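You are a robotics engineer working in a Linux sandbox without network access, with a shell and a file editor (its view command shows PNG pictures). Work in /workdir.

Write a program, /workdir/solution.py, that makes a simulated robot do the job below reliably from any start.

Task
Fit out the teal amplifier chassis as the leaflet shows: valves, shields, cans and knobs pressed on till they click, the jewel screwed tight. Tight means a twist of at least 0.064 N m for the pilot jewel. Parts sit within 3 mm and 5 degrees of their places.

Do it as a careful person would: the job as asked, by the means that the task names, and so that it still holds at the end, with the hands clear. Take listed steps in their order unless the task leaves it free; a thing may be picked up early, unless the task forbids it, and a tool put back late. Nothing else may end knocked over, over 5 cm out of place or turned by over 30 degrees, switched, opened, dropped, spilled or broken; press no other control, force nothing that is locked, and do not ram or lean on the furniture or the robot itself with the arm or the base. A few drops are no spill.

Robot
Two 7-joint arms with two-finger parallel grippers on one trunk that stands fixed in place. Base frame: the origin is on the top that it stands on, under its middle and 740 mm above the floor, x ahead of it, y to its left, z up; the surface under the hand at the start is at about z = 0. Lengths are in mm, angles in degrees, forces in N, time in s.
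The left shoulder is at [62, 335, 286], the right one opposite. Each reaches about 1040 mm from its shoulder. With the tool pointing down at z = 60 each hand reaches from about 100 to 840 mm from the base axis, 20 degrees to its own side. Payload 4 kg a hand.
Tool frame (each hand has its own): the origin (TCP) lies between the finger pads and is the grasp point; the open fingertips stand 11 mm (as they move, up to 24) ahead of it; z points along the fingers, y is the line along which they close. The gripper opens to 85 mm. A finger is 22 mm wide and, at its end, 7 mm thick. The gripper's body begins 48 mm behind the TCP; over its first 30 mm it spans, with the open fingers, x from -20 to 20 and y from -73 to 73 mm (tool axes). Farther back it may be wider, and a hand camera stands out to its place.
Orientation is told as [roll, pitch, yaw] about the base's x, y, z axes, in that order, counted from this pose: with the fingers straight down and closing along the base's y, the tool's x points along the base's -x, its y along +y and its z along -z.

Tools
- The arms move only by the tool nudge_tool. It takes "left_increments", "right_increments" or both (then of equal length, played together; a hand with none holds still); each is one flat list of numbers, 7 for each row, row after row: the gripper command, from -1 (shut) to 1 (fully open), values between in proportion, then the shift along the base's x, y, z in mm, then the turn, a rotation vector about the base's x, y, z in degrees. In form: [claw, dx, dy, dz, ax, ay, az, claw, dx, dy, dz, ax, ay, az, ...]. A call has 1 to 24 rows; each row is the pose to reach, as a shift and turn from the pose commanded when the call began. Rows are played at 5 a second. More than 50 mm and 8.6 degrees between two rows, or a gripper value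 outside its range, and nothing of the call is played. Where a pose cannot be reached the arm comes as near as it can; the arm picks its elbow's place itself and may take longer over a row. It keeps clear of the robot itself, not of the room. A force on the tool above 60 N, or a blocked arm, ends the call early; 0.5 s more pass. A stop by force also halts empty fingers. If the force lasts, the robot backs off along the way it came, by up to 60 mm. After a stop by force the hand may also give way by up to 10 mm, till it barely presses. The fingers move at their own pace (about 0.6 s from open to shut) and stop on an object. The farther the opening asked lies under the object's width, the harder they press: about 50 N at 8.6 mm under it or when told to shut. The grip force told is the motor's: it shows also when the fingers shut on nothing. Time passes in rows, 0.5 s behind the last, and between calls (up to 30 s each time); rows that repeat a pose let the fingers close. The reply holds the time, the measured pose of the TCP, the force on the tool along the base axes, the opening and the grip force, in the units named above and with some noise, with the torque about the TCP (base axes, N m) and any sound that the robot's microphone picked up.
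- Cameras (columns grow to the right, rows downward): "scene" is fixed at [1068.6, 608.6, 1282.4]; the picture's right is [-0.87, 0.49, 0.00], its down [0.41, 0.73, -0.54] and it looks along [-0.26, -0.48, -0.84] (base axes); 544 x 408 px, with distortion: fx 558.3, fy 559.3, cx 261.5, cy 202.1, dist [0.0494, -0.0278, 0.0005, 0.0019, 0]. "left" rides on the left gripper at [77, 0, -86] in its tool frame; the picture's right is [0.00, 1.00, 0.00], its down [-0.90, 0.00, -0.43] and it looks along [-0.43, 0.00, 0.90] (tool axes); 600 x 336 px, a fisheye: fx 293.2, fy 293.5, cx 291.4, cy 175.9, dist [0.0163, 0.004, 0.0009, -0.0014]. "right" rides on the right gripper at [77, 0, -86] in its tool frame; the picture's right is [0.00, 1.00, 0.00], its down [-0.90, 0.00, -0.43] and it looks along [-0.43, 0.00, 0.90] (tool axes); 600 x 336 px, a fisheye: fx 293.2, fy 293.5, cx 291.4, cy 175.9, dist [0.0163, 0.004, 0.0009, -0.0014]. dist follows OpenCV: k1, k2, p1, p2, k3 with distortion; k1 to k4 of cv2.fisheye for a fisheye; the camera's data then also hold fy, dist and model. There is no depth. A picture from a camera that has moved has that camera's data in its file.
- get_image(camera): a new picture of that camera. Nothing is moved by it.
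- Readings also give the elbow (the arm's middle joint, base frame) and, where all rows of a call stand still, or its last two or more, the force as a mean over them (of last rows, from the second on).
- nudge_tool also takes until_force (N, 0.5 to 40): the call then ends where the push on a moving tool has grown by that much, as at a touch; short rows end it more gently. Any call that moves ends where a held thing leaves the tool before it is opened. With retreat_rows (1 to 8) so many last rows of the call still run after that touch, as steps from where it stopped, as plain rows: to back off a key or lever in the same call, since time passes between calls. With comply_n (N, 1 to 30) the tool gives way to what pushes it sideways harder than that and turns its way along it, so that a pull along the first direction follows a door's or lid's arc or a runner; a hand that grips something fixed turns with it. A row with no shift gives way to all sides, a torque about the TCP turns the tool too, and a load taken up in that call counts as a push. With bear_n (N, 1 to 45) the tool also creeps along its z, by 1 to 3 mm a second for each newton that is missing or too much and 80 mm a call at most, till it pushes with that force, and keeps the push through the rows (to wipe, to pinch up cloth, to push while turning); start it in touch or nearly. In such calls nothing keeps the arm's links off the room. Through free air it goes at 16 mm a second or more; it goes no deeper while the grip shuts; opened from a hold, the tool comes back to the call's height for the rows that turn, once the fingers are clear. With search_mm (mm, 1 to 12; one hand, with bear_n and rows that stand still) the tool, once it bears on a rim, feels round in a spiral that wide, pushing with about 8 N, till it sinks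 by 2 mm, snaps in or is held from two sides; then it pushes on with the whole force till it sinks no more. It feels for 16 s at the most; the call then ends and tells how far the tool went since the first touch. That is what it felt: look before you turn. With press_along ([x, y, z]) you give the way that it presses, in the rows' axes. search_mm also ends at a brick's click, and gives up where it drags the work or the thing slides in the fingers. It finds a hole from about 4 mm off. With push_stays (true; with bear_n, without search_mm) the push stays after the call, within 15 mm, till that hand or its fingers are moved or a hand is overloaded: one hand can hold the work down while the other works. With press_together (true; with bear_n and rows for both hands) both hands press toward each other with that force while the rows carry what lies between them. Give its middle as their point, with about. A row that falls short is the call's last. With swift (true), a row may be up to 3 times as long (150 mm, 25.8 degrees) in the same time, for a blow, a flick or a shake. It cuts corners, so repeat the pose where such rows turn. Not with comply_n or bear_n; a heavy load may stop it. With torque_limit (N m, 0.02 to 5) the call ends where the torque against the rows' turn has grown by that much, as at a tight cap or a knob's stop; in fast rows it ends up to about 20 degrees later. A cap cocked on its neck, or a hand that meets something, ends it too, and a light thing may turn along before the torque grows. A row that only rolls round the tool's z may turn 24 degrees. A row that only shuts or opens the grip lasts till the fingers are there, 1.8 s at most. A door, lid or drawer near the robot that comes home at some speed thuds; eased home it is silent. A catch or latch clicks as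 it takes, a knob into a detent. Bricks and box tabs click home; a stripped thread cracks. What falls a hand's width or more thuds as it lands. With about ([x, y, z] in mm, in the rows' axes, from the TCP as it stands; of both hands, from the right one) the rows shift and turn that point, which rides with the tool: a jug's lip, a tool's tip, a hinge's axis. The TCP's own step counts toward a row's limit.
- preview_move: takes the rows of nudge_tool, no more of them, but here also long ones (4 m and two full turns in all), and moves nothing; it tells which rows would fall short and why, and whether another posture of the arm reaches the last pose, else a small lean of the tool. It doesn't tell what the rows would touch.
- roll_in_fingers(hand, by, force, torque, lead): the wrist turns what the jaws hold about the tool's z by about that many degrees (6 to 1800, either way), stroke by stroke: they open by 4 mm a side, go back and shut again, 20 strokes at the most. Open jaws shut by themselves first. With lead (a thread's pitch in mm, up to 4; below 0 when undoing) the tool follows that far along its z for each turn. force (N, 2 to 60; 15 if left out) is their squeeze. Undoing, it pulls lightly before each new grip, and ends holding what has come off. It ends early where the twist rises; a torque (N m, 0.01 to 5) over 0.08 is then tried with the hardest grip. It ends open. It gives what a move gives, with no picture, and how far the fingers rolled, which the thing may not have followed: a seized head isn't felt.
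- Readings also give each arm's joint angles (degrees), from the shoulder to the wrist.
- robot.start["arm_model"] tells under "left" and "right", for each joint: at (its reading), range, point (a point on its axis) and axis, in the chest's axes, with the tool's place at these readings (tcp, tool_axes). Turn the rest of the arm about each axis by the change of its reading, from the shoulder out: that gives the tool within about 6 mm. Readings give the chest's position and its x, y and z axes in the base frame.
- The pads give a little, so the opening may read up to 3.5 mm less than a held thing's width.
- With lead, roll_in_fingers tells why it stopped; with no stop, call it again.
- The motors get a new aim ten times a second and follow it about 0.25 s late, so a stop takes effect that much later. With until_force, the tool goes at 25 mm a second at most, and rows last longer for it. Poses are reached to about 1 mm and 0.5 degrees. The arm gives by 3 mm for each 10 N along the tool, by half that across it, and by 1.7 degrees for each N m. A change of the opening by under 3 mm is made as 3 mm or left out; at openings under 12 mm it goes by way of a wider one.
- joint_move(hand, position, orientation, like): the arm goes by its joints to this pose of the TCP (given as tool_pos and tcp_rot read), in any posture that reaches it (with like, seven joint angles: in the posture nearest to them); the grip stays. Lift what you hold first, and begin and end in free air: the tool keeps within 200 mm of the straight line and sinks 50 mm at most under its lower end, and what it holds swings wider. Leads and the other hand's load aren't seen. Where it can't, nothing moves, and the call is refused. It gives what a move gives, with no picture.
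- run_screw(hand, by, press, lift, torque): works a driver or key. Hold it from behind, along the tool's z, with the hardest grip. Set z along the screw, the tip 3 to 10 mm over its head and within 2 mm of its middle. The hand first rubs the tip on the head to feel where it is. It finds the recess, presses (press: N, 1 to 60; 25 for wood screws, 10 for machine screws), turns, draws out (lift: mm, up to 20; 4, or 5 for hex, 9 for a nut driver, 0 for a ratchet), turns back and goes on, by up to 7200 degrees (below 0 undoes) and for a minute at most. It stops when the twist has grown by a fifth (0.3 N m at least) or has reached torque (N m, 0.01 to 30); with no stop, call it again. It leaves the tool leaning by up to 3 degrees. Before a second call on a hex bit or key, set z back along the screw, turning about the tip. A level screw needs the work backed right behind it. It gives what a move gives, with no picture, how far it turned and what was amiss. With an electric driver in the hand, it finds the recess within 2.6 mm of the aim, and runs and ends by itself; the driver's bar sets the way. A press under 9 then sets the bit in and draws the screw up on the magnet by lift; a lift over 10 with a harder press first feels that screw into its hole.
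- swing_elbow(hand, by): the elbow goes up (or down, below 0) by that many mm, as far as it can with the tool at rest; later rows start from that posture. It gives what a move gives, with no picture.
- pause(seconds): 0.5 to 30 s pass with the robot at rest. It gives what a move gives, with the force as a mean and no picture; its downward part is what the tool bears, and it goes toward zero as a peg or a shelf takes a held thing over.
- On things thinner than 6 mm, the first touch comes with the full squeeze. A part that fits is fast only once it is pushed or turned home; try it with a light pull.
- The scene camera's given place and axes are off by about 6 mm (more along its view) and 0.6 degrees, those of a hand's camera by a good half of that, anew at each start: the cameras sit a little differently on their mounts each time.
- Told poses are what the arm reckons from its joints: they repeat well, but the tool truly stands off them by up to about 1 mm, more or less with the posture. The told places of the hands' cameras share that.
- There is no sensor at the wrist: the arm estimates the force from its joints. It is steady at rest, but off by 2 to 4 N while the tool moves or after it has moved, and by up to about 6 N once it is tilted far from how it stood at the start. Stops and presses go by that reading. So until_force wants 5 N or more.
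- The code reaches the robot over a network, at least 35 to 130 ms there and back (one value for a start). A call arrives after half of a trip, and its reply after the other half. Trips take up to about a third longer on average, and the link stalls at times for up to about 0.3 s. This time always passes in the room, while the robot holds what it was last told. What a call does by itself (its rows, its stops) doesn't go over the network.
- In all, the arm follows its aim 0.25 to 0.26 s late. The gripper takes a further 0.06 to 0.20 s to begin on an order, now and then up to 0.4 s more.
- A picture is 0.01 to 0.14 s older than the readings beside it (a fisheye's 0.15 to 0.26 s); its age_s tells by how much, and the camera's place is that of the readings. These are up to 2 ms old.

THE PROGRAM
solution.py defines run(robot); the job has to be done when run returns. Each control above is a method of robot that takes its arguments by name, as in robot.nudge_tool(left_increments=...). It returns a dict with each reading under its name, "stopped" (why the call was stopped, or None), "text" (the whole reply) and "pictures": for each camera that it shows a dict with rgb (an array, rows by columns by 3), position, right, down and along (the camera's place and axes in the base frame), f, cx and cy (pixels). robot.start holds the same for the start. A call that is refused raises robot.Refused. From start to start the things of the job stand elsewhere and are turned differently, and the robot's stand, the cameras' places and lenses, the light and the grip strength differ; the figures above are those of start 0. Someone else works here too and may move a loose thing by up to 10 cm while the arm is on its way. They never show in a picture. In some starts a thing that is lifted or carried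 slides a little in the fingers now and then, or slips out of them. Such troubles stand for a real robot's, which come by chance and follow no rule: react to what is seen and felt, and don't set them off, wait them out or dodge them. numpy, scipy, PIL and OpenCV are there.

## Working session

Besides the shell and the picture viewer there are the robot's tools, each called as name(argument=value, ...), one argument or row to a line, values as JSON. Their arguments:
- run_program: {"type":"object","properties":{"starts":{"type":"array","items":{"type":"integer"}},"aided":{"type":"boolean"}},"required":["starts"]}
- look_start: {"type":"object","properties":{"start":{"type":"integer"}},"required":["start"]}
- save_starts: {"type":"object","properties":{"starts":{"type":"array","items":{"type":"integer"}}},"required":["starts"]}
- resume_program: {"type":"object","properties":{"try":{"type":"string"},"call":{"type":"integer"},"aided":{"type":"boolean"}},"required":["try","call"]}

Start 0 reads:
time: 0.0
left_tool_pos: [362.1, 103.6, 380.7]
left_tcp_rot: [0.0, 0.1, 0.0]
left_force: [0.0, 0.0, 0.0]
left_ft_torque: [0.0, 0.0, 0.0]
left_width: 85.2
left_gripper_force: 0.1
left_joint angles: [17.1, 10.1, -24.1, 82.7, 4.1, 88.1, 138.9]
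left_elbow: [130.1, 314.9, 701.0]
right_tool_pos: [403.0, -220.8, 365.6]
right_tcp_rot: [0.0, -0.1, 0.0]
right_force: [0.0, 0.0, 0.0]
right_ft_torque: [0.0, 0.0, 0.0]
right_width: 85.2
right_gripper_force: 0.1
right_joint angles: [-37.6, 19.1, -75.4, 87.4, 18.5, 87.7, 142.3]
right_elbow: [158.0, -418.0, 685.9]
chest position: [0.1, -0.1, 285.6]
chest axes: [[1.0, -0.0002, 0.0], [0.0002, 1.0, 0.0], [0.0, 0.0, 1.0]]
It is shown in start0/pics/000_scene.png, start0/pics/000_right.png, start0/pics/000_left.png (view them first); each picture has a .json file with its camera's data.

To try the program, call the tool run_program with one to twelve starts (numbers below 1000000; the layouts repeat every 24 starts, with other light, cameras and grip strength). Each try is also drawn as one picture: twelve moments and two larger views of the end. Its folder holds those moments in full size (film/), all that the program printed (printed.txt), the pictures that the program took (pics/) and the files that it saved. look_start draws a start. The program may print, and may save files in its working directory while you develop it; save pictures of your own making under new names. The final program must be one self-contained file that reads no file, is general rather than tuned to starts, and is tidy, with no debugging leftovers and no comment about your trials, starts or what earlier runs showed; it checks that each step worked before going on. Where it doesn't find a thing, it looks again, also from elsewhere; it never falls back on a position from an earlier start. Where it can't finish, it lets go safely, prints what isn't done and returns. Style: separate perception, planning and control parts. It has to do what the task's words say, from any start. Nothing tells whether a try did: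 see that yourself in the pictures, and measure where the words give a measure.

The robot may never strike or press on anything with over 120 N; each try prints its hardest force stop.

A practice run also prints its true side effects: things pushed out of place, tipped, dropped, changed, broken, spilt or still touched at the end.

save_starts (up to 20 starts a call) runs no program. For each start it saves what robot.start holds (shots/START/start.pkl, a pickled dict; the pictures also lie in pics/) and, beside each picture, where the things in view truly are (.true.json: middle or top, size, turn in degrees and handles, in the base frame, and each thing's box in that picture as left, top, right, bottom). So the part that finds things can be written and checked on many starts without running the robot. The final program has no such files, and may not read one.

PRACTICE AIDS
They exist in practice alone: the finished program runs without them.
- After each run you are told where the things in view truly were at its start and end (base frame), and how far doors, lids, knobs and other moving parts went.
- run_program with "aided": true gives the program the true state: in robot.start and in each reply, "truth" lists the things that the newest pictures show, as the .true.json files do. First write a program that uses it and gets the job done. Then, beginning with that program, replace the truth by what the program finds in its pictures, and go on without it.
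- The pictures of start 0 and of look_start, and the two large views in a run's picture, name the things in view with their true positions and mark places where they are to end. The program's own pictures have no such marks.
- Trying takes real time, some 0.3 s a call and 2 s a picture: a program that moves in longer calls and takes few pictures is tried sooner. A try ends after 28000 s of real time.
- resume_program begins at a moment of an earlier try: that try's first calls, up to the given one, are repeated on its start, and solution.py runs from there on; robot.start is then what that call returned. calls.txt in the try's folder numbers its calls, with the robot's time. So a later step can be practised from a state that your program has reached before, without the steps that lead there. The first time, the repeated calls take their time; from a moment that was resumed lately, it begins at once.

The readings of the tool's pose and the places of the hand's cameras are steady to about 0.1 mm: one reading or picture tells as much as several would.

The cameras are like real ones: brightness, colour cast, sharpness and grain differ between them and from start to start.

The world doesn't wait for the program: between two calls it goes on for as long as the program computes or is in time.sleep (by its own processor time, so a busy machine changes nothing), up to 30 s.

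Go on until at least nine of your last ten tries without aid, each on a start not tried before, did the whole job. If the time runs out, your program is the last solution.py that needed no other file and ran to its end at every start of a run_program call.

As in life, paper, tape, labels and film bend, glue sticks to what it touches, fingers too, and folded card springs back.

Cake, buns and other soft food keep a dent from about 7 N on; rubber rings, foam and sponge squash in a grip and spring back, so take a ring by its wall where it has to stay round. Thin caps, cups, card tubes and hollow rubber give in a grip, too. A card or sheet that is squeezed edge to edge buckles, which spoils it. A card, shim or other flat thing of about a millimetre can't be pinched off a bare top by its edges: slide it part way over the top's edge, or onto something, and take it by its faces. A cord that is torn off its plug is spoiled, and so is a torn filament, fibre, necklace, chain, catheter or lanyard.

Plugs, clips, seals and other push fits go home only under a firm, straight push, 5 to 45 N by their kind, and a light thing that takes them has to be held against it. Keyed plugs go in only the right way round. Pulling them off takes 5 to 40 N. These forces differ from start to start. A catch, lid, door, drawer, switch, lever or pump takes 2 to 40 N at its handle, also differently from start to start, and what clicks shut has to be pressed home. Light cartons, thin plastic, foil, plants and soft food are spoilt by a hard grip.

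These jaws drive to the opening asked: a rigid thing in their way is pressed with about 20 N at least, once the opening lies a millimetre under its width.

```bash
cd /workdir && ls -laR . | head -50 && cat start0/pics/*.json; nproc; free -g; python3 -c "import cv2, scipy, numpy; print(cv2.__version__, scipy.__version__, numpy.__version__)"; python3 --version
```

```text
.:
total 16
drwxr-xr-x  4 agent agent 4096 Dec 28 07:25 .
drwxr-xr-x 22 root  root  4096 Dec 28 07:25 ..
drwxr-xr-x  2 agent agent 4096 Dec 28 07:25 pics
drwxr-xr-x  3 agent agent 4096 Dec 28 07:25 start0

./pics:
total 8
drwxr-xr-x 2 agent agent 4096 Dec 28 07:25 .
drwxr-xr-x 4 agent agent 4096 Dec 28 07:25 ..

./start0:
total 12
drwxr-xr-x 3 agent agent 4096 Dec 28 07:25 .
drwxr-xr-x 4 agent agent 4096 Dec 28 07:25 ..
drwxr-xr-x 2 agent agent 4096 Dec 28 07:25 pics

./start0/pics:
total 1024
drwxr-xr-x 2 agent agent   4096 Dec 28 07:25 .
drwxr-xr-x 3 agent agent   4096 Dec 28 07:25 ..
-rw-r--r-- 1 agent agent    265 Jan  1  1970 000_left.json
-rw-r--r-- 1 agent agent 320887 Jan  1  1970 000_left.png
-rw-r--r-- 1 agent agent    267 Jan  1  1970 000_right.json
-rw-r--r-- 1 agent agent 315496 Jan  1  1970 000_right.png
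-rw-r--r-- 1 agent agent    274 Jan  1  1970 000_scene.json
-rw-r--r-- 1 agent agent 381013 Jan  1  1970 000_scene.png
{"position": [284.0, 103.9, 466.9], "right": [-0.0012, 1.0, 0.0014], "down": [0.903, 0.0005, 0.4298], "along": [0.4298, 0.0019, -0.903], "f": 293.2, "cx": 291.4, "cy": 175.9, "fy": 293.5, "dist": [0.0163, 0.004, 0.0009, -0.0014], "model": "fisheye", "age_s": 0.182}{"position": [325.6, -222.1, 451.2], "right": [-0.0005, 1.0, 0.0022], "down": [0.9019, -0.0006, 0.432], "along": [0.432, 0.0022, -0.9019], "f": 293.2, "cx": 291.4, "cy": 175.9, "fy": 293.5, "dist": [0.0163, 0.004, 0.0009, -0.0014], "model": "fisheye", "age_s": 0.198}{"position": [1068.6, 608.6, 1282.4], "right": [-0.8738, 0.4863, 0.0], "down": [0.4079, 0.733, -0.5443], "along": [-0.2647, -0.4756, -0.8389], "f": 558.3, "cx": 261.5, "cy": 202.1, "fy": 559.3, "dist": [0.0494, -0.0278, 0.0005, 0.0019, 0], "model": "radial", "age_s": 0.037}2
               total        used        free      shared  buff/cache   available
Mem:               3           0           3           0           0           3
Swap:              0           0           0
4.12.0 1.16.1 2.3.5
Python 3.13.15
```

View /workdir/start0/pics/000_scene.png

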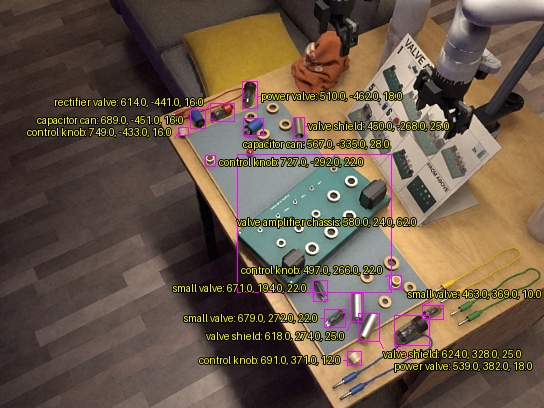

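View /workdir/start0/pics/000_right.png

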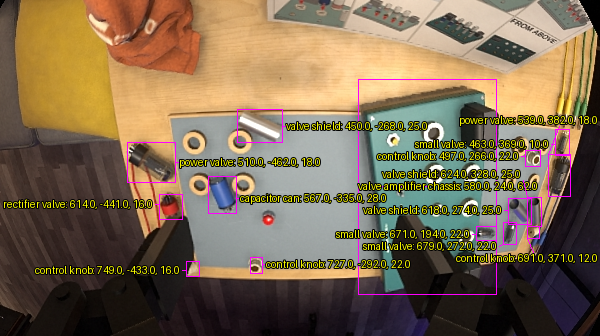

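View /workdir/start0/pics/000_left.png

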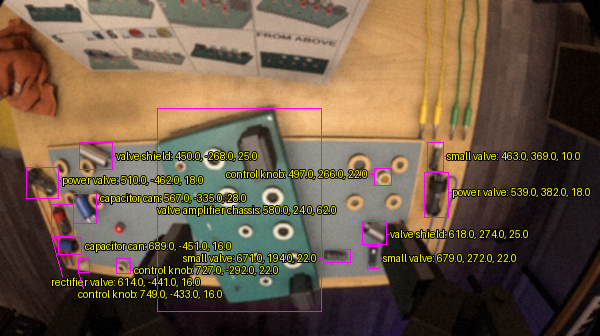

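save_starts(
  starts=[0,1,2,3,4,5,6,7,8,9,10,11],
)

```text
shots/0: start.pkl, pics/000_scene.true.json, pics/000_right.true.json, pics/000_left.true.json
shots/1: start.pkl, pics/000_scene.true.json, pics/000_right.true.json, pics/000_left.true.json
shots/2: start.pkl, pics/000_scene.true.json, pics/000_right.true.json, pics/000_left.true.json
shots/3: start.pkl, pics/000_scene.true.json, pics/000_right.true.json, pics/000_left.true.json
shots/4: start.pkl, pics/000_scene.true.json, pics/000_right.true.json, pics/000_left.true.json
shots/5: start.pkl, pics/000_scene.true.json, pics/000_right.true.json, pics/000_left.true.json
shots/6: start.pkl, pics/000_scene.true.json, pics/000_right.true.json, pics/000_left.true.json
shots/7: start.pkl, pics/000_scene.true.json, pics/000_right.true.json, pics/000_left.true.json
shots/8: start.pkl, pics/000_scene.true.json, pics/000_right.true.json, pics/000_left.true.json
shots/9: start.pkl, pics/000_scene.true.json, pics/000_right.true.json, pics/000_left.true.json
shots/10: start.pkl, pics/000_scene.true.json, pics/000_right.true.json, pics/000_left.true.json
shots/11: start.pkl, pics/000_scene.true.json, pics/000_right.true.json, pics/000_left.true.json
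```

save_starts(
  starts=[12,13,14,15,16,17,18,19,20,21,22,23],
)

```text
shots/12: start.pkl, pics/000_scene.true.json, pics/000_right.true.json, pics/000_left.true.json
shots/13: start.pkl, pics/000_scene.true.json, pics/000_right.true.json, pics/000_left.true.json
shots/14: start.pkl, pics/000_scene.true.json, pics/000_right.true.json, pics/000_left.true.json
shots/15: start.pkl, pics/000_scene.true.json, pics/000_right.true.json, pics/000_left.true.json
shots/16: start.pkl, pics/000_scene.true.json, pics/000_right.true.json, pics/000_left.true.json
shots/17: start.pkl, pics/000_scene.true.json, pics/000_right.true.json, pics/000_left.true.json
shots/18: start.pkl, pics/000_scene.true.json, pics/000_right.true.json, pics/000_left.true.json
shots/19: start.pkl, pics/000_scene.true.json, pics/000_right.true.json, pics/000_left.true.json
shots/20: start.pkl, pics/000_scene.true.json, pics/000_right.true.json, pics/000_left.true.json
shots/21: start.pkl, pics/000_scene.true.json, pics/000_right.true.json, pics/000_left.true.json
shots/22: start.pkl, pics/000_scene.true.json, pics/000_right.true.json, pics/000_left.true.json
shots/23: start.pkl, pics/000_scene.true.json, pics/000_right.true.json, pics/000_left.true.json
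```

```bash
cd /workdir && ls -R shots/0; cat shots/0/pics/000_scene.true.json; echo; python3 -c "
import pickle
d=pickle.load(open('shots/0/start.pkl','rb'))
for k,v in d.items():
    if k=='pictures':
        for c,p in v.items(): print(c,{a:(b if a!='rgb' else b.shape) for a,b in p.items()})
    else: print(k,v)
"
```

```text
shots/0:
pics
start.pkl

shots/0/pics:
000_left.json
000_left.png
000_left.true.json
000_right.json
000_right.png
000_right.true.json
000_scene.json
000_scene.png
000_scene.true.json
{"time_s": 0.0, "things": [{"name": "valve amplifier chassis", "centre": [580.0, 24.0, 62.0], "size": [370.0, 200.0, 100.0], "yaw": 13.0, "tilt": 0, "foot_top_z": [12.0, 112.0], "box": [237, 154, 391, 292]}, {"name": "small valve", "centre": [463.0, 369.0, 10.0], "size": [20.0, 20.0, 55.0], "yaw": 87.0, "tilt": 90, "foot_top_z": [-2.0, 22.0], "box": [422, 305, 443, 319]}, {"name": "small valve", "centre": [671.0, 194.0, 22.0], "size": [20.0, 20.0, 55.0], "yaw": 172.0, "tilt": 91, "foot_top_z": [8.0, 36.0], "box": [313, 280, 327, 301]}, {"name": "small valve", "centre": [679.0, 272.0, 22.0], "size": [20.0, 20.0, 55.0], "yaw": 97.0, "tilt": 90, "foot_top_z": [10.0, 34.0], "box": [324, 309, 345, 327]}, {"name": "valve shield", "centre": [618.0, 274.0, 25.0], "size": [27.0, 27.0, 62.0], "yaw": 146.0, "tilt": 90, "foot_top_z": [8.0, 42.0], "box": [351, 293, 363, 321]}, {"name": "valve shield", "centre": [624.0, 328.0, 25.0], "size": [27.0, 27.0, 62.0], "yaw": -59.0, "tilt": 90, "foot_top_z": [8.0, 42.0], "box": [358, 313, 379, 341]}, {"name": "valve shield", "centre": [450.0, -268.0, 25.0], "size": [27.0, 27.0, 62.0], "yaw": 153.0, "tilt": 90, "foot_top_z": [8.0, 42.0], "box": [293, 117, 304, 138]}, {"name": "power valve", "centre": [510.0, -462.0, 18.0], "size": [38.0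, 38.0, 93.0], "yaw": 136.0, "tilt": 93, "foot_top_z": [-9.0, 45.0], "box": [242, 81, 257, 108]}, {"name": "power valve", "centre": [539.0, 382.0, 18.0], "size": [38.0, 38.0, 93.0], "yaw": 92.0, "tilt": 91, "foot_top_z": [-9.0, 45.0], "box": [394, 315, 429, 345]}, {"name": "rectifier valve", "centre": [614.0, -441.0, 16.0], "size": [33.0, 33.0, 79.0], "yaw": -83.0, "tilt": 93, "foot_top_z": [-8.0, 39.0], "box": [210, 103, 234, 121]}, {"name": "capacitor can", "centre": [567.0, -335.0, 28.0], "size": [32.0, 32.0, 59.0], "yaw": -75.0, "tilt": 91, "foot_top_z": [5.0, 50.0], "box": [243, 118, 263, 135]}, {"name": "capacitor can", "centre": [689.0, -451.0, 16.0], "size": [32.0, 32.0, 59.0], "yaw": -179.0, "tilt": 91, "foot_top_z": [-4.0, 35.0], "box": [190, 109, 205, 128]}, {"name": "control knob", "centre": [749.0, -433.0, 16.0], "size": [27.0, 27.0, 20.0], "yaw": -127.0, "tilt": 40, "foot_top_z": [-3.0, 35.0], "box": [178, 127, 188, 135]}, {"name": "control knob", "centre": [727.0, -292.0, 22.0], "size": [27.0, 27.0, 20.0], "yaw": -12.0, "tilt": 0, "foot_top_z": [12.0, 32.0], "box": [205, 155, 215, 166]}, {"name": "control knob", "centre": [497.0, 266.0, 22.0], "size": [27.0, 27.0, 20.0], "yaw": 31.0, "tilt": 0, "foot_top_z": [12.0, 32.0], "box": [389, 275, 401, 289]}, {"name": "control knob", "centre": [691.0, 371.0, 12.0], "size": [27.0, 27.0, 20.0], "yaw": -179.0, "tilt": 93, "foot_top_z": [-6.0, 30.0], "box": [347, 351, 361, 365]}]}
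stopped None
text time: 0.0
left_tool_pos: [362.1, 103.6, 380.7]
left_tcp_rot: [0.0, 0.1, 0.0]
left_force: [0.0, 0.0, 0.0]
left_ft_torque: [0.0, 0.0, 0.0]
left_width: 85.2
left_gripper_force: 0.1
left_joint angles: [17.1, 10.1, -24.1, 82.7, 4.1, 88.1, 138.9]
left_elbow: [130.1, 314.9, 701.0]
right_tool_pos: [403.0, -220.8, 365.6]
right_tcp_rot: [0.0, -0.1, 0.0]
right_force: [0.0, 0.0, 0.0]
right_ft_torque: [0.0, 0.0, 0.0]
right_width: 85.2
right_gripper_force: 0.1
right_joint angles: [-37.6, 19.1, -75.4, 87.4, 18.5, 87.7, 142.3]
right_elbow: [158.0, -418.0, 685.9]
chest position: [0.1, -0.1, 285.6]
chest axes: [[1.0, -0.0002, 0.0], [0.0002, 1.0, 0.0], [0.0, 0.0, 1.0]]
time 0.0
left_tool_pos [362.1, 103.6, 380.7]
left_tcp_rot [0.0, 0.1, 0.0]
left_force [0.0, 0.0, 0.0]
left_ft_torque [0.0, 0.0, 0.0]
left_width 85.2
left_gripper_force 0.1
left_joint angles [17.1, 10.1, -24.1, 82.7, 4.1, 88.1, 138.9]
left_elbow [130.1, 314.9, 701.0]
right_tool_pos [403.0, -220.8, 365.6]
right_tcp_rot [0.0, -0.1, 0.0]
right_force [0.0, 0.0, 0.0]
right_ft_torque [0.0, 0.0, 0.0]
right_width 85.2
right_gripper_force 0.1
right_joint angles [-37.6, 19.1, -75.4, 87.4, 18.5, 87.7, 142.3]
right_elbow [158.0, -418.0, 685.9]
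chest position [0.1, -0.1, 285.6]
chest axes [[1.0, -0.0002, 0.0], [0.0002, 1.0, 0.0], [0.0, 0.0, 1.0]]
scene {'position': array([1068.6,  608.6, 1282.4]), 'right': array([-0.8738,  0.4863,  0.    ]), 'down': array([ 0.4079,  0.733 , -0.5443]), 'along': array([-0.2647, -0.4756, -0.8389]), 'f': 558.3, 'cx': 261.5, 'cy': 202.1, 'fy': 559.3, 'dist': array([ 0.0494, -0.0278,  0.0005,  0.0019,  0.    ]), 'model': 'radial', 'age_s': 0.037, 'rgb': (408, 544, 3)}
right {'position': array([ 325.6, -222.1,  451.2]), 'right': array([-5.0e-04,  1.0e+00,  2.2e-03]), 'down': array([ 9.019e-01, -6.000e-04,  4.320e-01]), 'along': array([ 0.432 ,  0.0022, -0.9019]), 'f': 293.2, 'cx': 291.4, 'cy': 175.9, 'fy': 293.5, 'dist': array([ 0.0163,  0.004 ,  0.0009, -0.0014]), 'model': 'fisheye', 'age_s': 0.198, 'rgb': (336, 600, 3)}
left {'position': array([284. , 103.9, 466.9]), 'right': array([-0.0012,  1.    ,  0.0014]), 'down': array([9.030e-01, 5.000e-04, 4.298e-01]), 'along': array([ 0.4298,  0.0019, -0.903 ]), 'f': 293.2, 'cx': 291.4, 'cy': 175.9, 'fy': 293.5, 'dist': array([ 0.0163,  0.004 ,  0.0009, -0.0014]), 'model': 'fisheye', 'age_s': 0.182, 'rgb': (336, 600, 3)}
arm_model {'left': {'at': [17.12, 10.08, -24.1, 82.75, 4.08, 88.11, 138.92], 'range': [[-175.0, 175.0], [-126.0, 126.0], [-175.0, 175.0], [2.0, 145.0], [-175.0, 175.0], [-117.0, 117.0], [-175.0, 175.0]], 'point': [[60.0, 330.0, -128.3], [61.6, 335.1, 0.0], [98.6, 330.4, 207.2], [129.7, 314.7, 414.8], [282.6, 173.2, 408.1], [362.4, 103.6, 404.5], [362.1, 103.5, 237.0]], 'axis': [[0.0, 0.0, -1.0], [0.2944, 0.9557, 0.0], [0.1672, -0.0515, 0.9846], [0.6529, 0.754, -0.0714], [0.7539, -0.6561, -0.0341], [0.6564, 0.7544, -0.0004], [-0.0011, 0.0004, -1.0]], 'slides': [False, False, False, False, False, False, False], 'tcp': [361.9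, 103.6, 95.0], 'tool_axes': [[-1.0, -0.0008, 0.0011], [-0.0008, 1.0, 0.0004], [-0.0011, 0.0004, -1.0]]}, 'right': {'at': [-37.58, 19.07, -75.36, 87.39, 18.46, 87.65, 142.27], 'range': [[-175.0, 175.0], [-126.0, 126.0], [-175.0, 175.0], [2.0, 145.0], [-175.0, 175.0], [-117.0, 117.0], [-175.0, 175.0]], 'point': [[60.0, -330.0, -128.3], [56.7, -334.3, 0.0], [107.3, -381.2, 198.9], [158.2, -418.3, 399.7], [319.3, -286.1, 393.5], [402.9, -221.2, 389.3], [403.0, -220.9, 221.9]], 'axis': [[0.0, 0.0, 1.0], [0.6098, 0.7925, 0.0], [-0.259, 0.1993, -0.9451], [-0.5705, 0.758, 0.3161], [-0.7904, -0.6114, 0.0395], [-0.6118, 0.791, -0.0004], [-0.0014, -0.0006, 1.0]], 'slides': [False, False, False, False, False, False, False], 'tcp': [403.2, -220.8, 79.8], 'tool_axes': [[-1.0, 0.0001, -0.0014], [0.0001, 1.0, 0.0006], [0.0014, 0.0006, -1.0]]}}
```

```bash
cd /workdir && mkdir -p tmp && cat > tmp/up.py <<'E'
import sys,cv2,numpy as np
def up(paths,out,s=2,cols=1,crop=None):
    ims=[]
    for p in paths:
        im=cv2.imread(p)
        if crop: im=im[crop[1]:crop[3],crop[0]:crop[2]]
        ims.append(cv2.resize(im,None,fx=s,fy=s,interpolation=cv2.INTER_CUBIC))
    h=max(i.shape[0] for i in ims);w=max(i.shape[1] for i in ims)
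    rows=(len(ims)+cols-1)//cols
    M=np.zeros((rows*h,cols*w,3),np.uint8)
    for k,i in enumerate(ims):
        M[k//cols*h:k//cols*h+i.shape[0],k%cols*w:k%cols*w+i.shape[1]]=i
    cv2.imwrite(out,M)
if __name__=='__main__':
    import argparse
    a=argparse.ArgumentParser();a.add_argument('p',nargs='+');a.add_argument('-o',default='tmp/v.png');a.add_argument('-s',type=float,default=2);a.add_argument('-c',type=int,default=1);a.add_argument('--crop',type=int,nargs=4)
    a=a.parse_args();up(a.p,a.o,a.s,a.c,a.crop)
E
python3 tmp/up.py shots/0/pics/000_scene.png -s 4 --crop 150 20 544 408 -o tmp/a.png; python3 tmp/up.py shots/0/pics/000_left.png shots/0/pics/000_right.png -s 2.3 -o tmp/b.png
```

```text
(no output)
```

View /workdir/tmp/a.png

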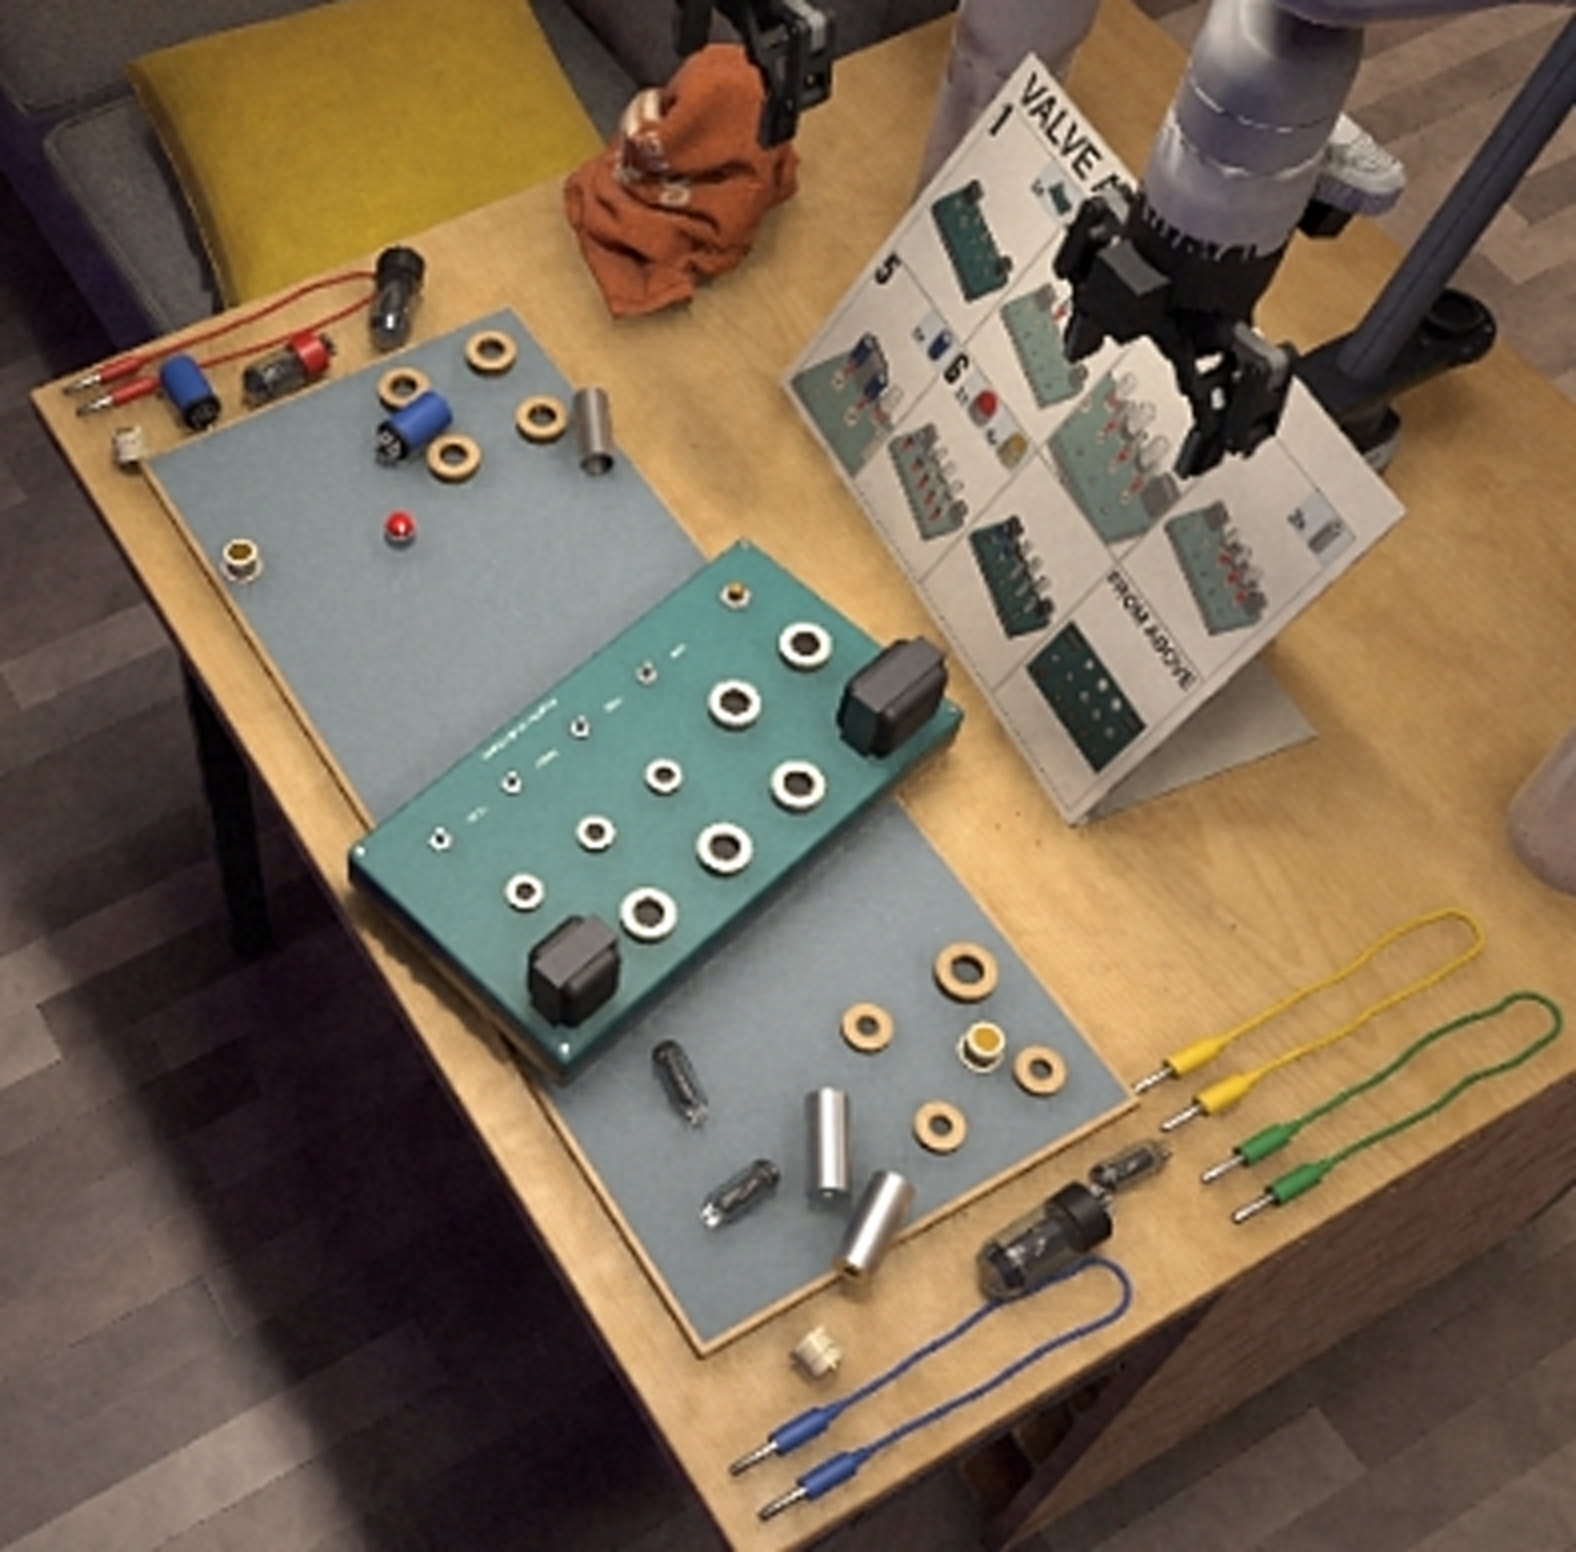

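View /workdir/tmp/b.png

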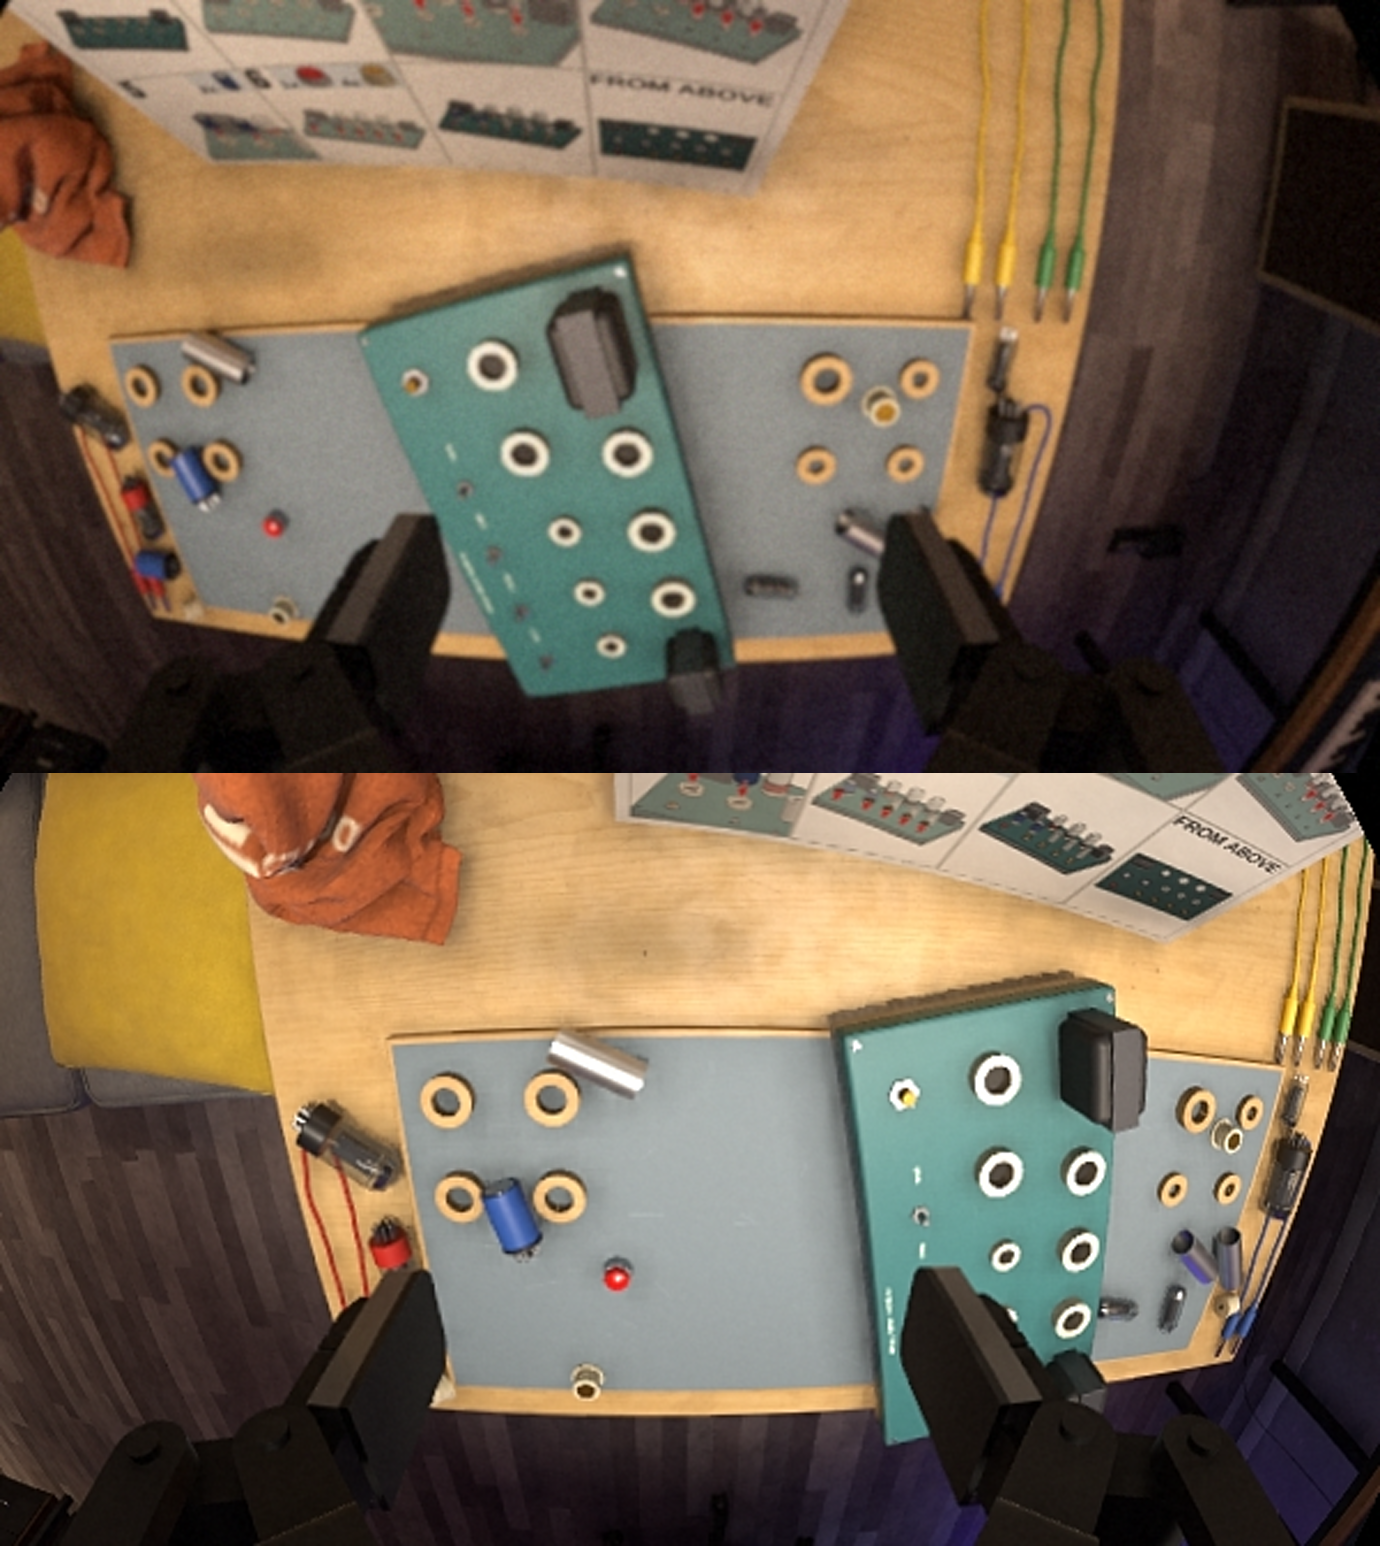

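```bash
cd /workdir && python3 tmp/up.py shots/{1,2,3,4,5,6}/pics/000_scene.png -s 1.7 -c 2 -o tmp/a.png; python3 tmp/up.py shots/{7,8,9,10,11,12}/pics/000_scene.png -s 1.7 -c 2 -o tmp/b.png; python3 - <<'E'
import json
for s in range(24):
    T={}
    for c in ('scene','left','right'):
        for t in json.load(open(f'shots/{s}/pics/000_{c}.true.json'))['things']:
            T[(t['name'],tuple(t['centre']))]=t
    print('---',s,len(T))
    for t in T.values():
        print('   %-26s'%t['name'],t['centre'],t['size'],t['yaw'],t['tilt'],{k:v for k,v in t.items() if k not in('name','centre','size','yaw','tilt','box','foot_top_z')}) if s<6 else None
E
```

```text
--- 0 16
   valve amplifier chassis    [580.0, 24.0, 62.0] [370.0, 200.0, 100.0] 13.0 0 {}
   small valve                [463.0, 369.0, 10.0] [20.0, 20.0, 55.0] 87.0 90 {}
   small valve                [671.0, 194.0, 22.0] [20.0, 20.0, 55.0] 172.0 91 {}
   small valve                [679.0, 272.0, 22.0] [20.0, 20.0, 55.0] 97.0 90 {}
   valve shield               [618.0, 274.0, 25.0] [27.0, 27.0, 62.0] 146.0 90 {}
   valve shield               [624.0, 328.0, 25.0] [27.0, 27.0, 62.0] -59.0 90 {}
   valve shield               [450.0, -268.0, 25.0] [27.0, 27.0, 62.0] 153.0 90 {}
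   power valve                [510.0, -462.0, 18.0] [38.0, 38.0, 93.0] 136.0 93 {}
   power valve                [539.0, 382.0, 18.0] [38.0, 38.0, 93.0] 92.0 91 {}
   rectifier valve            [614.0, -441.0, 16.0] [33.0, 33.0, 79.0] -83.0 93 {}
   capacitor can              [567.0, -335.0, 28.0] [32.0, 32.0, 59.0] -75.0 91 {}
   capacitor can              [689.0, -451.0, 16.0] [32.0, 32.0, 59.0] -179.0 91 {}
   control knob               [749.0, -433.0, 16.0] [27.0, 27.0, 20.0] -127.0 40 {}
   control knob               [727.0, -292.0, 22.0] [27.0, 27.0, 20.0] -12.0 0 {}
   control knob               [497.0, 266.0, 22.0] [27.0, 27.0, 20.0] 31.0 0 {}
   control knob               [691.0, 371.0, 12.0] [27.0, 27.0, 20.0] -179.0 93 {}
--- 1 16
   valve amplifier chassis    [565.0, -102.0, 62.0] [370.0, 200.0, 100.0] 180.0 0 {}
   small valve                [643.0, 370.0, 10.0] [20.0, 20.0, 55.0] 91.0 89 {}
   small valve                [439.0, 296.0, 22.0] [20.0, 20.0, 55.0] -41.0 90 {}
   small valve                [537.0, 167.0, 22.0] [20.0, 20.0, 55.0] -59.0 90 {}
   valve shield               [504.0, 382.0, 13.0] [27.0, 27.0, 62.0] -142.0 90 {}
   valve shield               [515.0, 214.0, 25.0] [27.0, 27.0, 62.0] 169.0 90 {}
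   valve shield               [393.0, -273.0, 13.0] [27.0, 27.0, 62.0] -155.0 90 {}
   power valve                [391.0, -352.0, 18.0] [38.0, 38.0, 93.0] 163.0 91 {}
   power valve                [686.0, 152.0, 30.0] [38.0, 38.0, 93.0] -37.0 91 {}
   rectifier valve            [700.0, -343.0, 28.0] [33.0, 33.0, 79.0] 157.0 91 {}
   capacitor can              [761.0, -279.0, 24.0] [32.0, 32.0, 59.0] -29.0 110 {}
   capacitor can              [411.0, -436.0, 19.0] [32.0, 32.0, 59.0] -77.0 97 {}
   control knob               [492.0, -238.0, 22.0] [27.0, 27.0, 20.0] 156.0 0 {}
   control knob               [611.0, -341.0, 22.0] [27.0, 27.0, 20.0] 109.0 0 {}
   control knob               [491.0, 170.0, 22.0] [27.0, 27.0, 20.0] 178.0 0 {}
   control knob               [544.0, 362.0, 10.0] [27.0, 27.0, 20.0] 80.0 0 {}
--- 2 16
   valve amplifier chassis    [687.0, 79.0, 62.0] [370.0, 200.0, 100.0] 178.0 0 {}
   small valve                [542.0, 397.0, 22.0] [20.0, 20.0, 55.0] 145.0 90 {}
   small valve                [675.0, 452.0, 10.0] [20.0, 20.0, 55.0] -96.0 90 {}
   small valve                [604.0, 260.0, 22.0] [20.0, 20.0, 55.0] 40.0 90 {}
   valve shield               [795.0, 428.0, 25.0] [27.0, 27.0, 62.0] 83.0 90 {}
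   valve shield               [546.0, 496.0, 13.0] [27.0, 27.0, 62.0] 145.0 90 {}
   valve shield               [500.0, -288.0, 13.0] [27.0, 27.0, 62.0] -147.0 90 {}
   power valve                [755.0, -368.0, 18.0] [38.0, 38.0, 93.0] -91.0 91 {}
   power valve                [553.0, 263.0, 30.0] [38.0, 38.0, 93.0] -29.0 91 {}
   rectifier valve            [474.0, -108.0, 16.0] [33.0, 33.0, 79.0] -37.0 91 {}
   capacitor can              [807.0, -254.0, 28.0] [32.0, 32.0, 59.0] 139.0 91 {}
   capacitor can              [643.0, -235.0, 28.0] [32.0, 32.0, 59.0] 109.0 91 {}
   control knob               [543.0, -345.0, 12.0] [27.0, 27.0, 20.0] -172.0 93 {}
   control knob               [798.0, -133.0, 22.0] [27.0, 27.0, 20.0] 47.0 0 {}
   control knob               [670.0, 299.0, 22.0] [27.0, 27.0, 20.0] 74.0 0 {}
   control knob               [676.0, 350.0, 22.0] [27.0, 27.0, 20.0] -77.0 0 {}
--- 3 16
   valve amplifier chassis    [630.0, -49.0, 62.0] [370.0, 200.0, 100.0] -161.0 0 {}
   small valve                [683.0, 243.0, 22.0] [20.0, 20.0, 55.0] -168.0 90 {}
   small valve                [653.0, 271.0, 22.0] [20.0, 20.0, 55.0] -19.0 91 {}
   small valve                [561.0, 336.0, 22.0] [20.0, 20.0, 55.0] -59.0 90 {}
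   valve shield               [549.0, 444.0, 13.0] [27.0, 27.0, 62.0] -103.0 90 {}
   valve shield               [654.0, 332.0, 25.0] [27.0, 27.0, 62.0] 1.0 90 {}
   valve shield               [736.0, -398.0, 19.0] [27.0, 27.0, 62.0] 24.0 102 {}
   power valve                [683.0, -419.0, 21.0] [38.0, 38.0, 93.0] -157.0 97 {}
   power valve                [677.0, 407.0, 26.0] [38.0, 38.0, 93.0] 64.0 106 {}
   rectifier valve            [440.0, -257.0, 16.0] [33.0, 33.0, 79.0] -148.0 91 {}
   capacitor can              [675.0, -248.0, 28.0] [32.0, 32.0, 59.0] 65.0 91 {}
   capacitor can              [543.0, -404.0, 16.0] [32.0, 32.0, 59.0] -91.0 91 {}
   control knob               [562.0, -246.0, 22.0] [27.0, 27.0, 20.0] 108.0 0 {}
   control knob               [467.0, -390.0, 10.0] [27.0, 27.0, 20.0] 140.0 0 {}
   control knob               [745.0, 215.0, 22.0] [27.0, 27.0, 20.0] 71.0 0 {}
   control knob               [741.0, 388.0, 22.0] [27.0, 27.0, 20.0] 26.0 0 {}
--- 4 16
   valve amplifier chassis    [596.0, 1.0, 62.0] [370.0, 200.0, 100.0] -65.0 0 {}
   small valve                [719.0, 359.0, 22.0] [20.0, 20.0, 55.0] 56.0 90 {}
   small valve                [734.0, 257.0, 22.0] [20.0, 20.0, 55.0] 180.0 90 {}
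   small valve                [489.0, 413.0, 14.0] [20.0, 20.0, 55.0] 102.0 101 {}
   valve shield               [537.0, 321.0, 25.0] [27.0, 27.0, 62.0] 115.0 90 {}
   valve shield               [641.0, 292.0, 25.0] [27.0, 27.0, 62.0] 177.0 90 {}
   valve shield               [673.0, -400.0, 13.0] [27.0, 27.0, 62.0] 51.0 90 {}
   power valve                [462.0, -393.0, 18.0] [38.0, 38.0, 93.0] 1.0 91 {}
   power valve                [525.0, 270.0, 60.0] [38.0, 38.0, 93.0] -90.0 0 {}
   rectifier valve            [684.0, -305.0, 28.0] [33.0, 33.0, 79.0] -140.0 91 {}
   capacitor can              [560.0, -281.0, 28.0] [32.0, 32.0, 59.0] -57.0 91 {}
   capacitor can              [737.0, -402.0, 16.0] [32.0, 32.0, 59.0] 127.0 91 {}
   control knob               [814.0, -309.0, 15.0] [27.0, 27.0, 20.0] 85.0 33 {}
   control knob               [766.0, -256.0, 22.0] [27.0, 27.0, 20.0] -47.0 0 {}
   control knob               [651.0, 405.0, 10.0] [27.0, 27.0, 20.0] -167.0 0 {}
   control knob               [581.0, 440.0, 12.0] [27.0, 27.0, 20.0] 175.0 169 {}
--- 5 16
   valve amplifier chassis    [602.0, -9.0, 62.0] [370.0, 200.0, 100.0] -88.0 0 {}
   small valve                [713.0, 413.0, 10.0] [20.0, 20.0, 55.0] -98.0 90 {}
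   small valve                [642.0, 407.0, 10.0] [20.0, 20.0, 55.0] 101.0 90 {}
   small valve                [519.0, 381.0, 22.0] [20.0, 20.0, 55.0] -120.0 90 {}
   valve shield               [526.0, 218.0, 25.0] [27.0, 27.0, 62.0] -111.0 90 {}
   valve shield               [721.0, 253.0, 25.0] [27.0, 27.0, 62.0] -116.0 90 {}
   valve shield               [446.0, -377.0, 13.0] [27.0, 27.0, 62.0] 72.0 90 {}
   power valve                [367.0, -232.0, 18.0] [38.0, 38.0, 93.0] 145.0 91 {}
   power valve                [525.0, 270.0, 60.0] [38.0, 38.0, 93.0] -90.0 0 {}
   rectifier valve            [540.0, -390.0, 23.0] [33.0, 33.0, 79.0] -120.0 107 {}
   capacitor can              [568.0, -309.0, 28.0] [32.0, 32.0, 59.0] 135.0 91 {}
   capacitor can              [736.0, -304.0, 28.0] [32.0, 32.0, 59.0] 141.0 91 {}
   control knob               [715.0, -398.0, 10.0] [27.0, 27.0, 20.0] 7.0 0 {}
   control knob               [819.0, -335.0, 10.0] [27.0, 27.0, 20.0] 174.0 0 {}
   control knob               [565.0, 339.0, 22.0] [27.0, 27.0, 20.0] -43.0 0 {}
   control knob               [749.0, 319.0, 22.0] [27.0, 27.0, 20.0] -126.0 0 {}
--- 6 16
--- 7 16
--- 8 16
--- 9 16
--- 10 16
--- 11 16
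--- 12 16
--- 13 16
--- 14 16
--- 15 16
--- 16 16
--- 17 16
--- 18 16
--- 19 16
--- 20 16
--- 21 16
--- 22 16
--- 23 16
```

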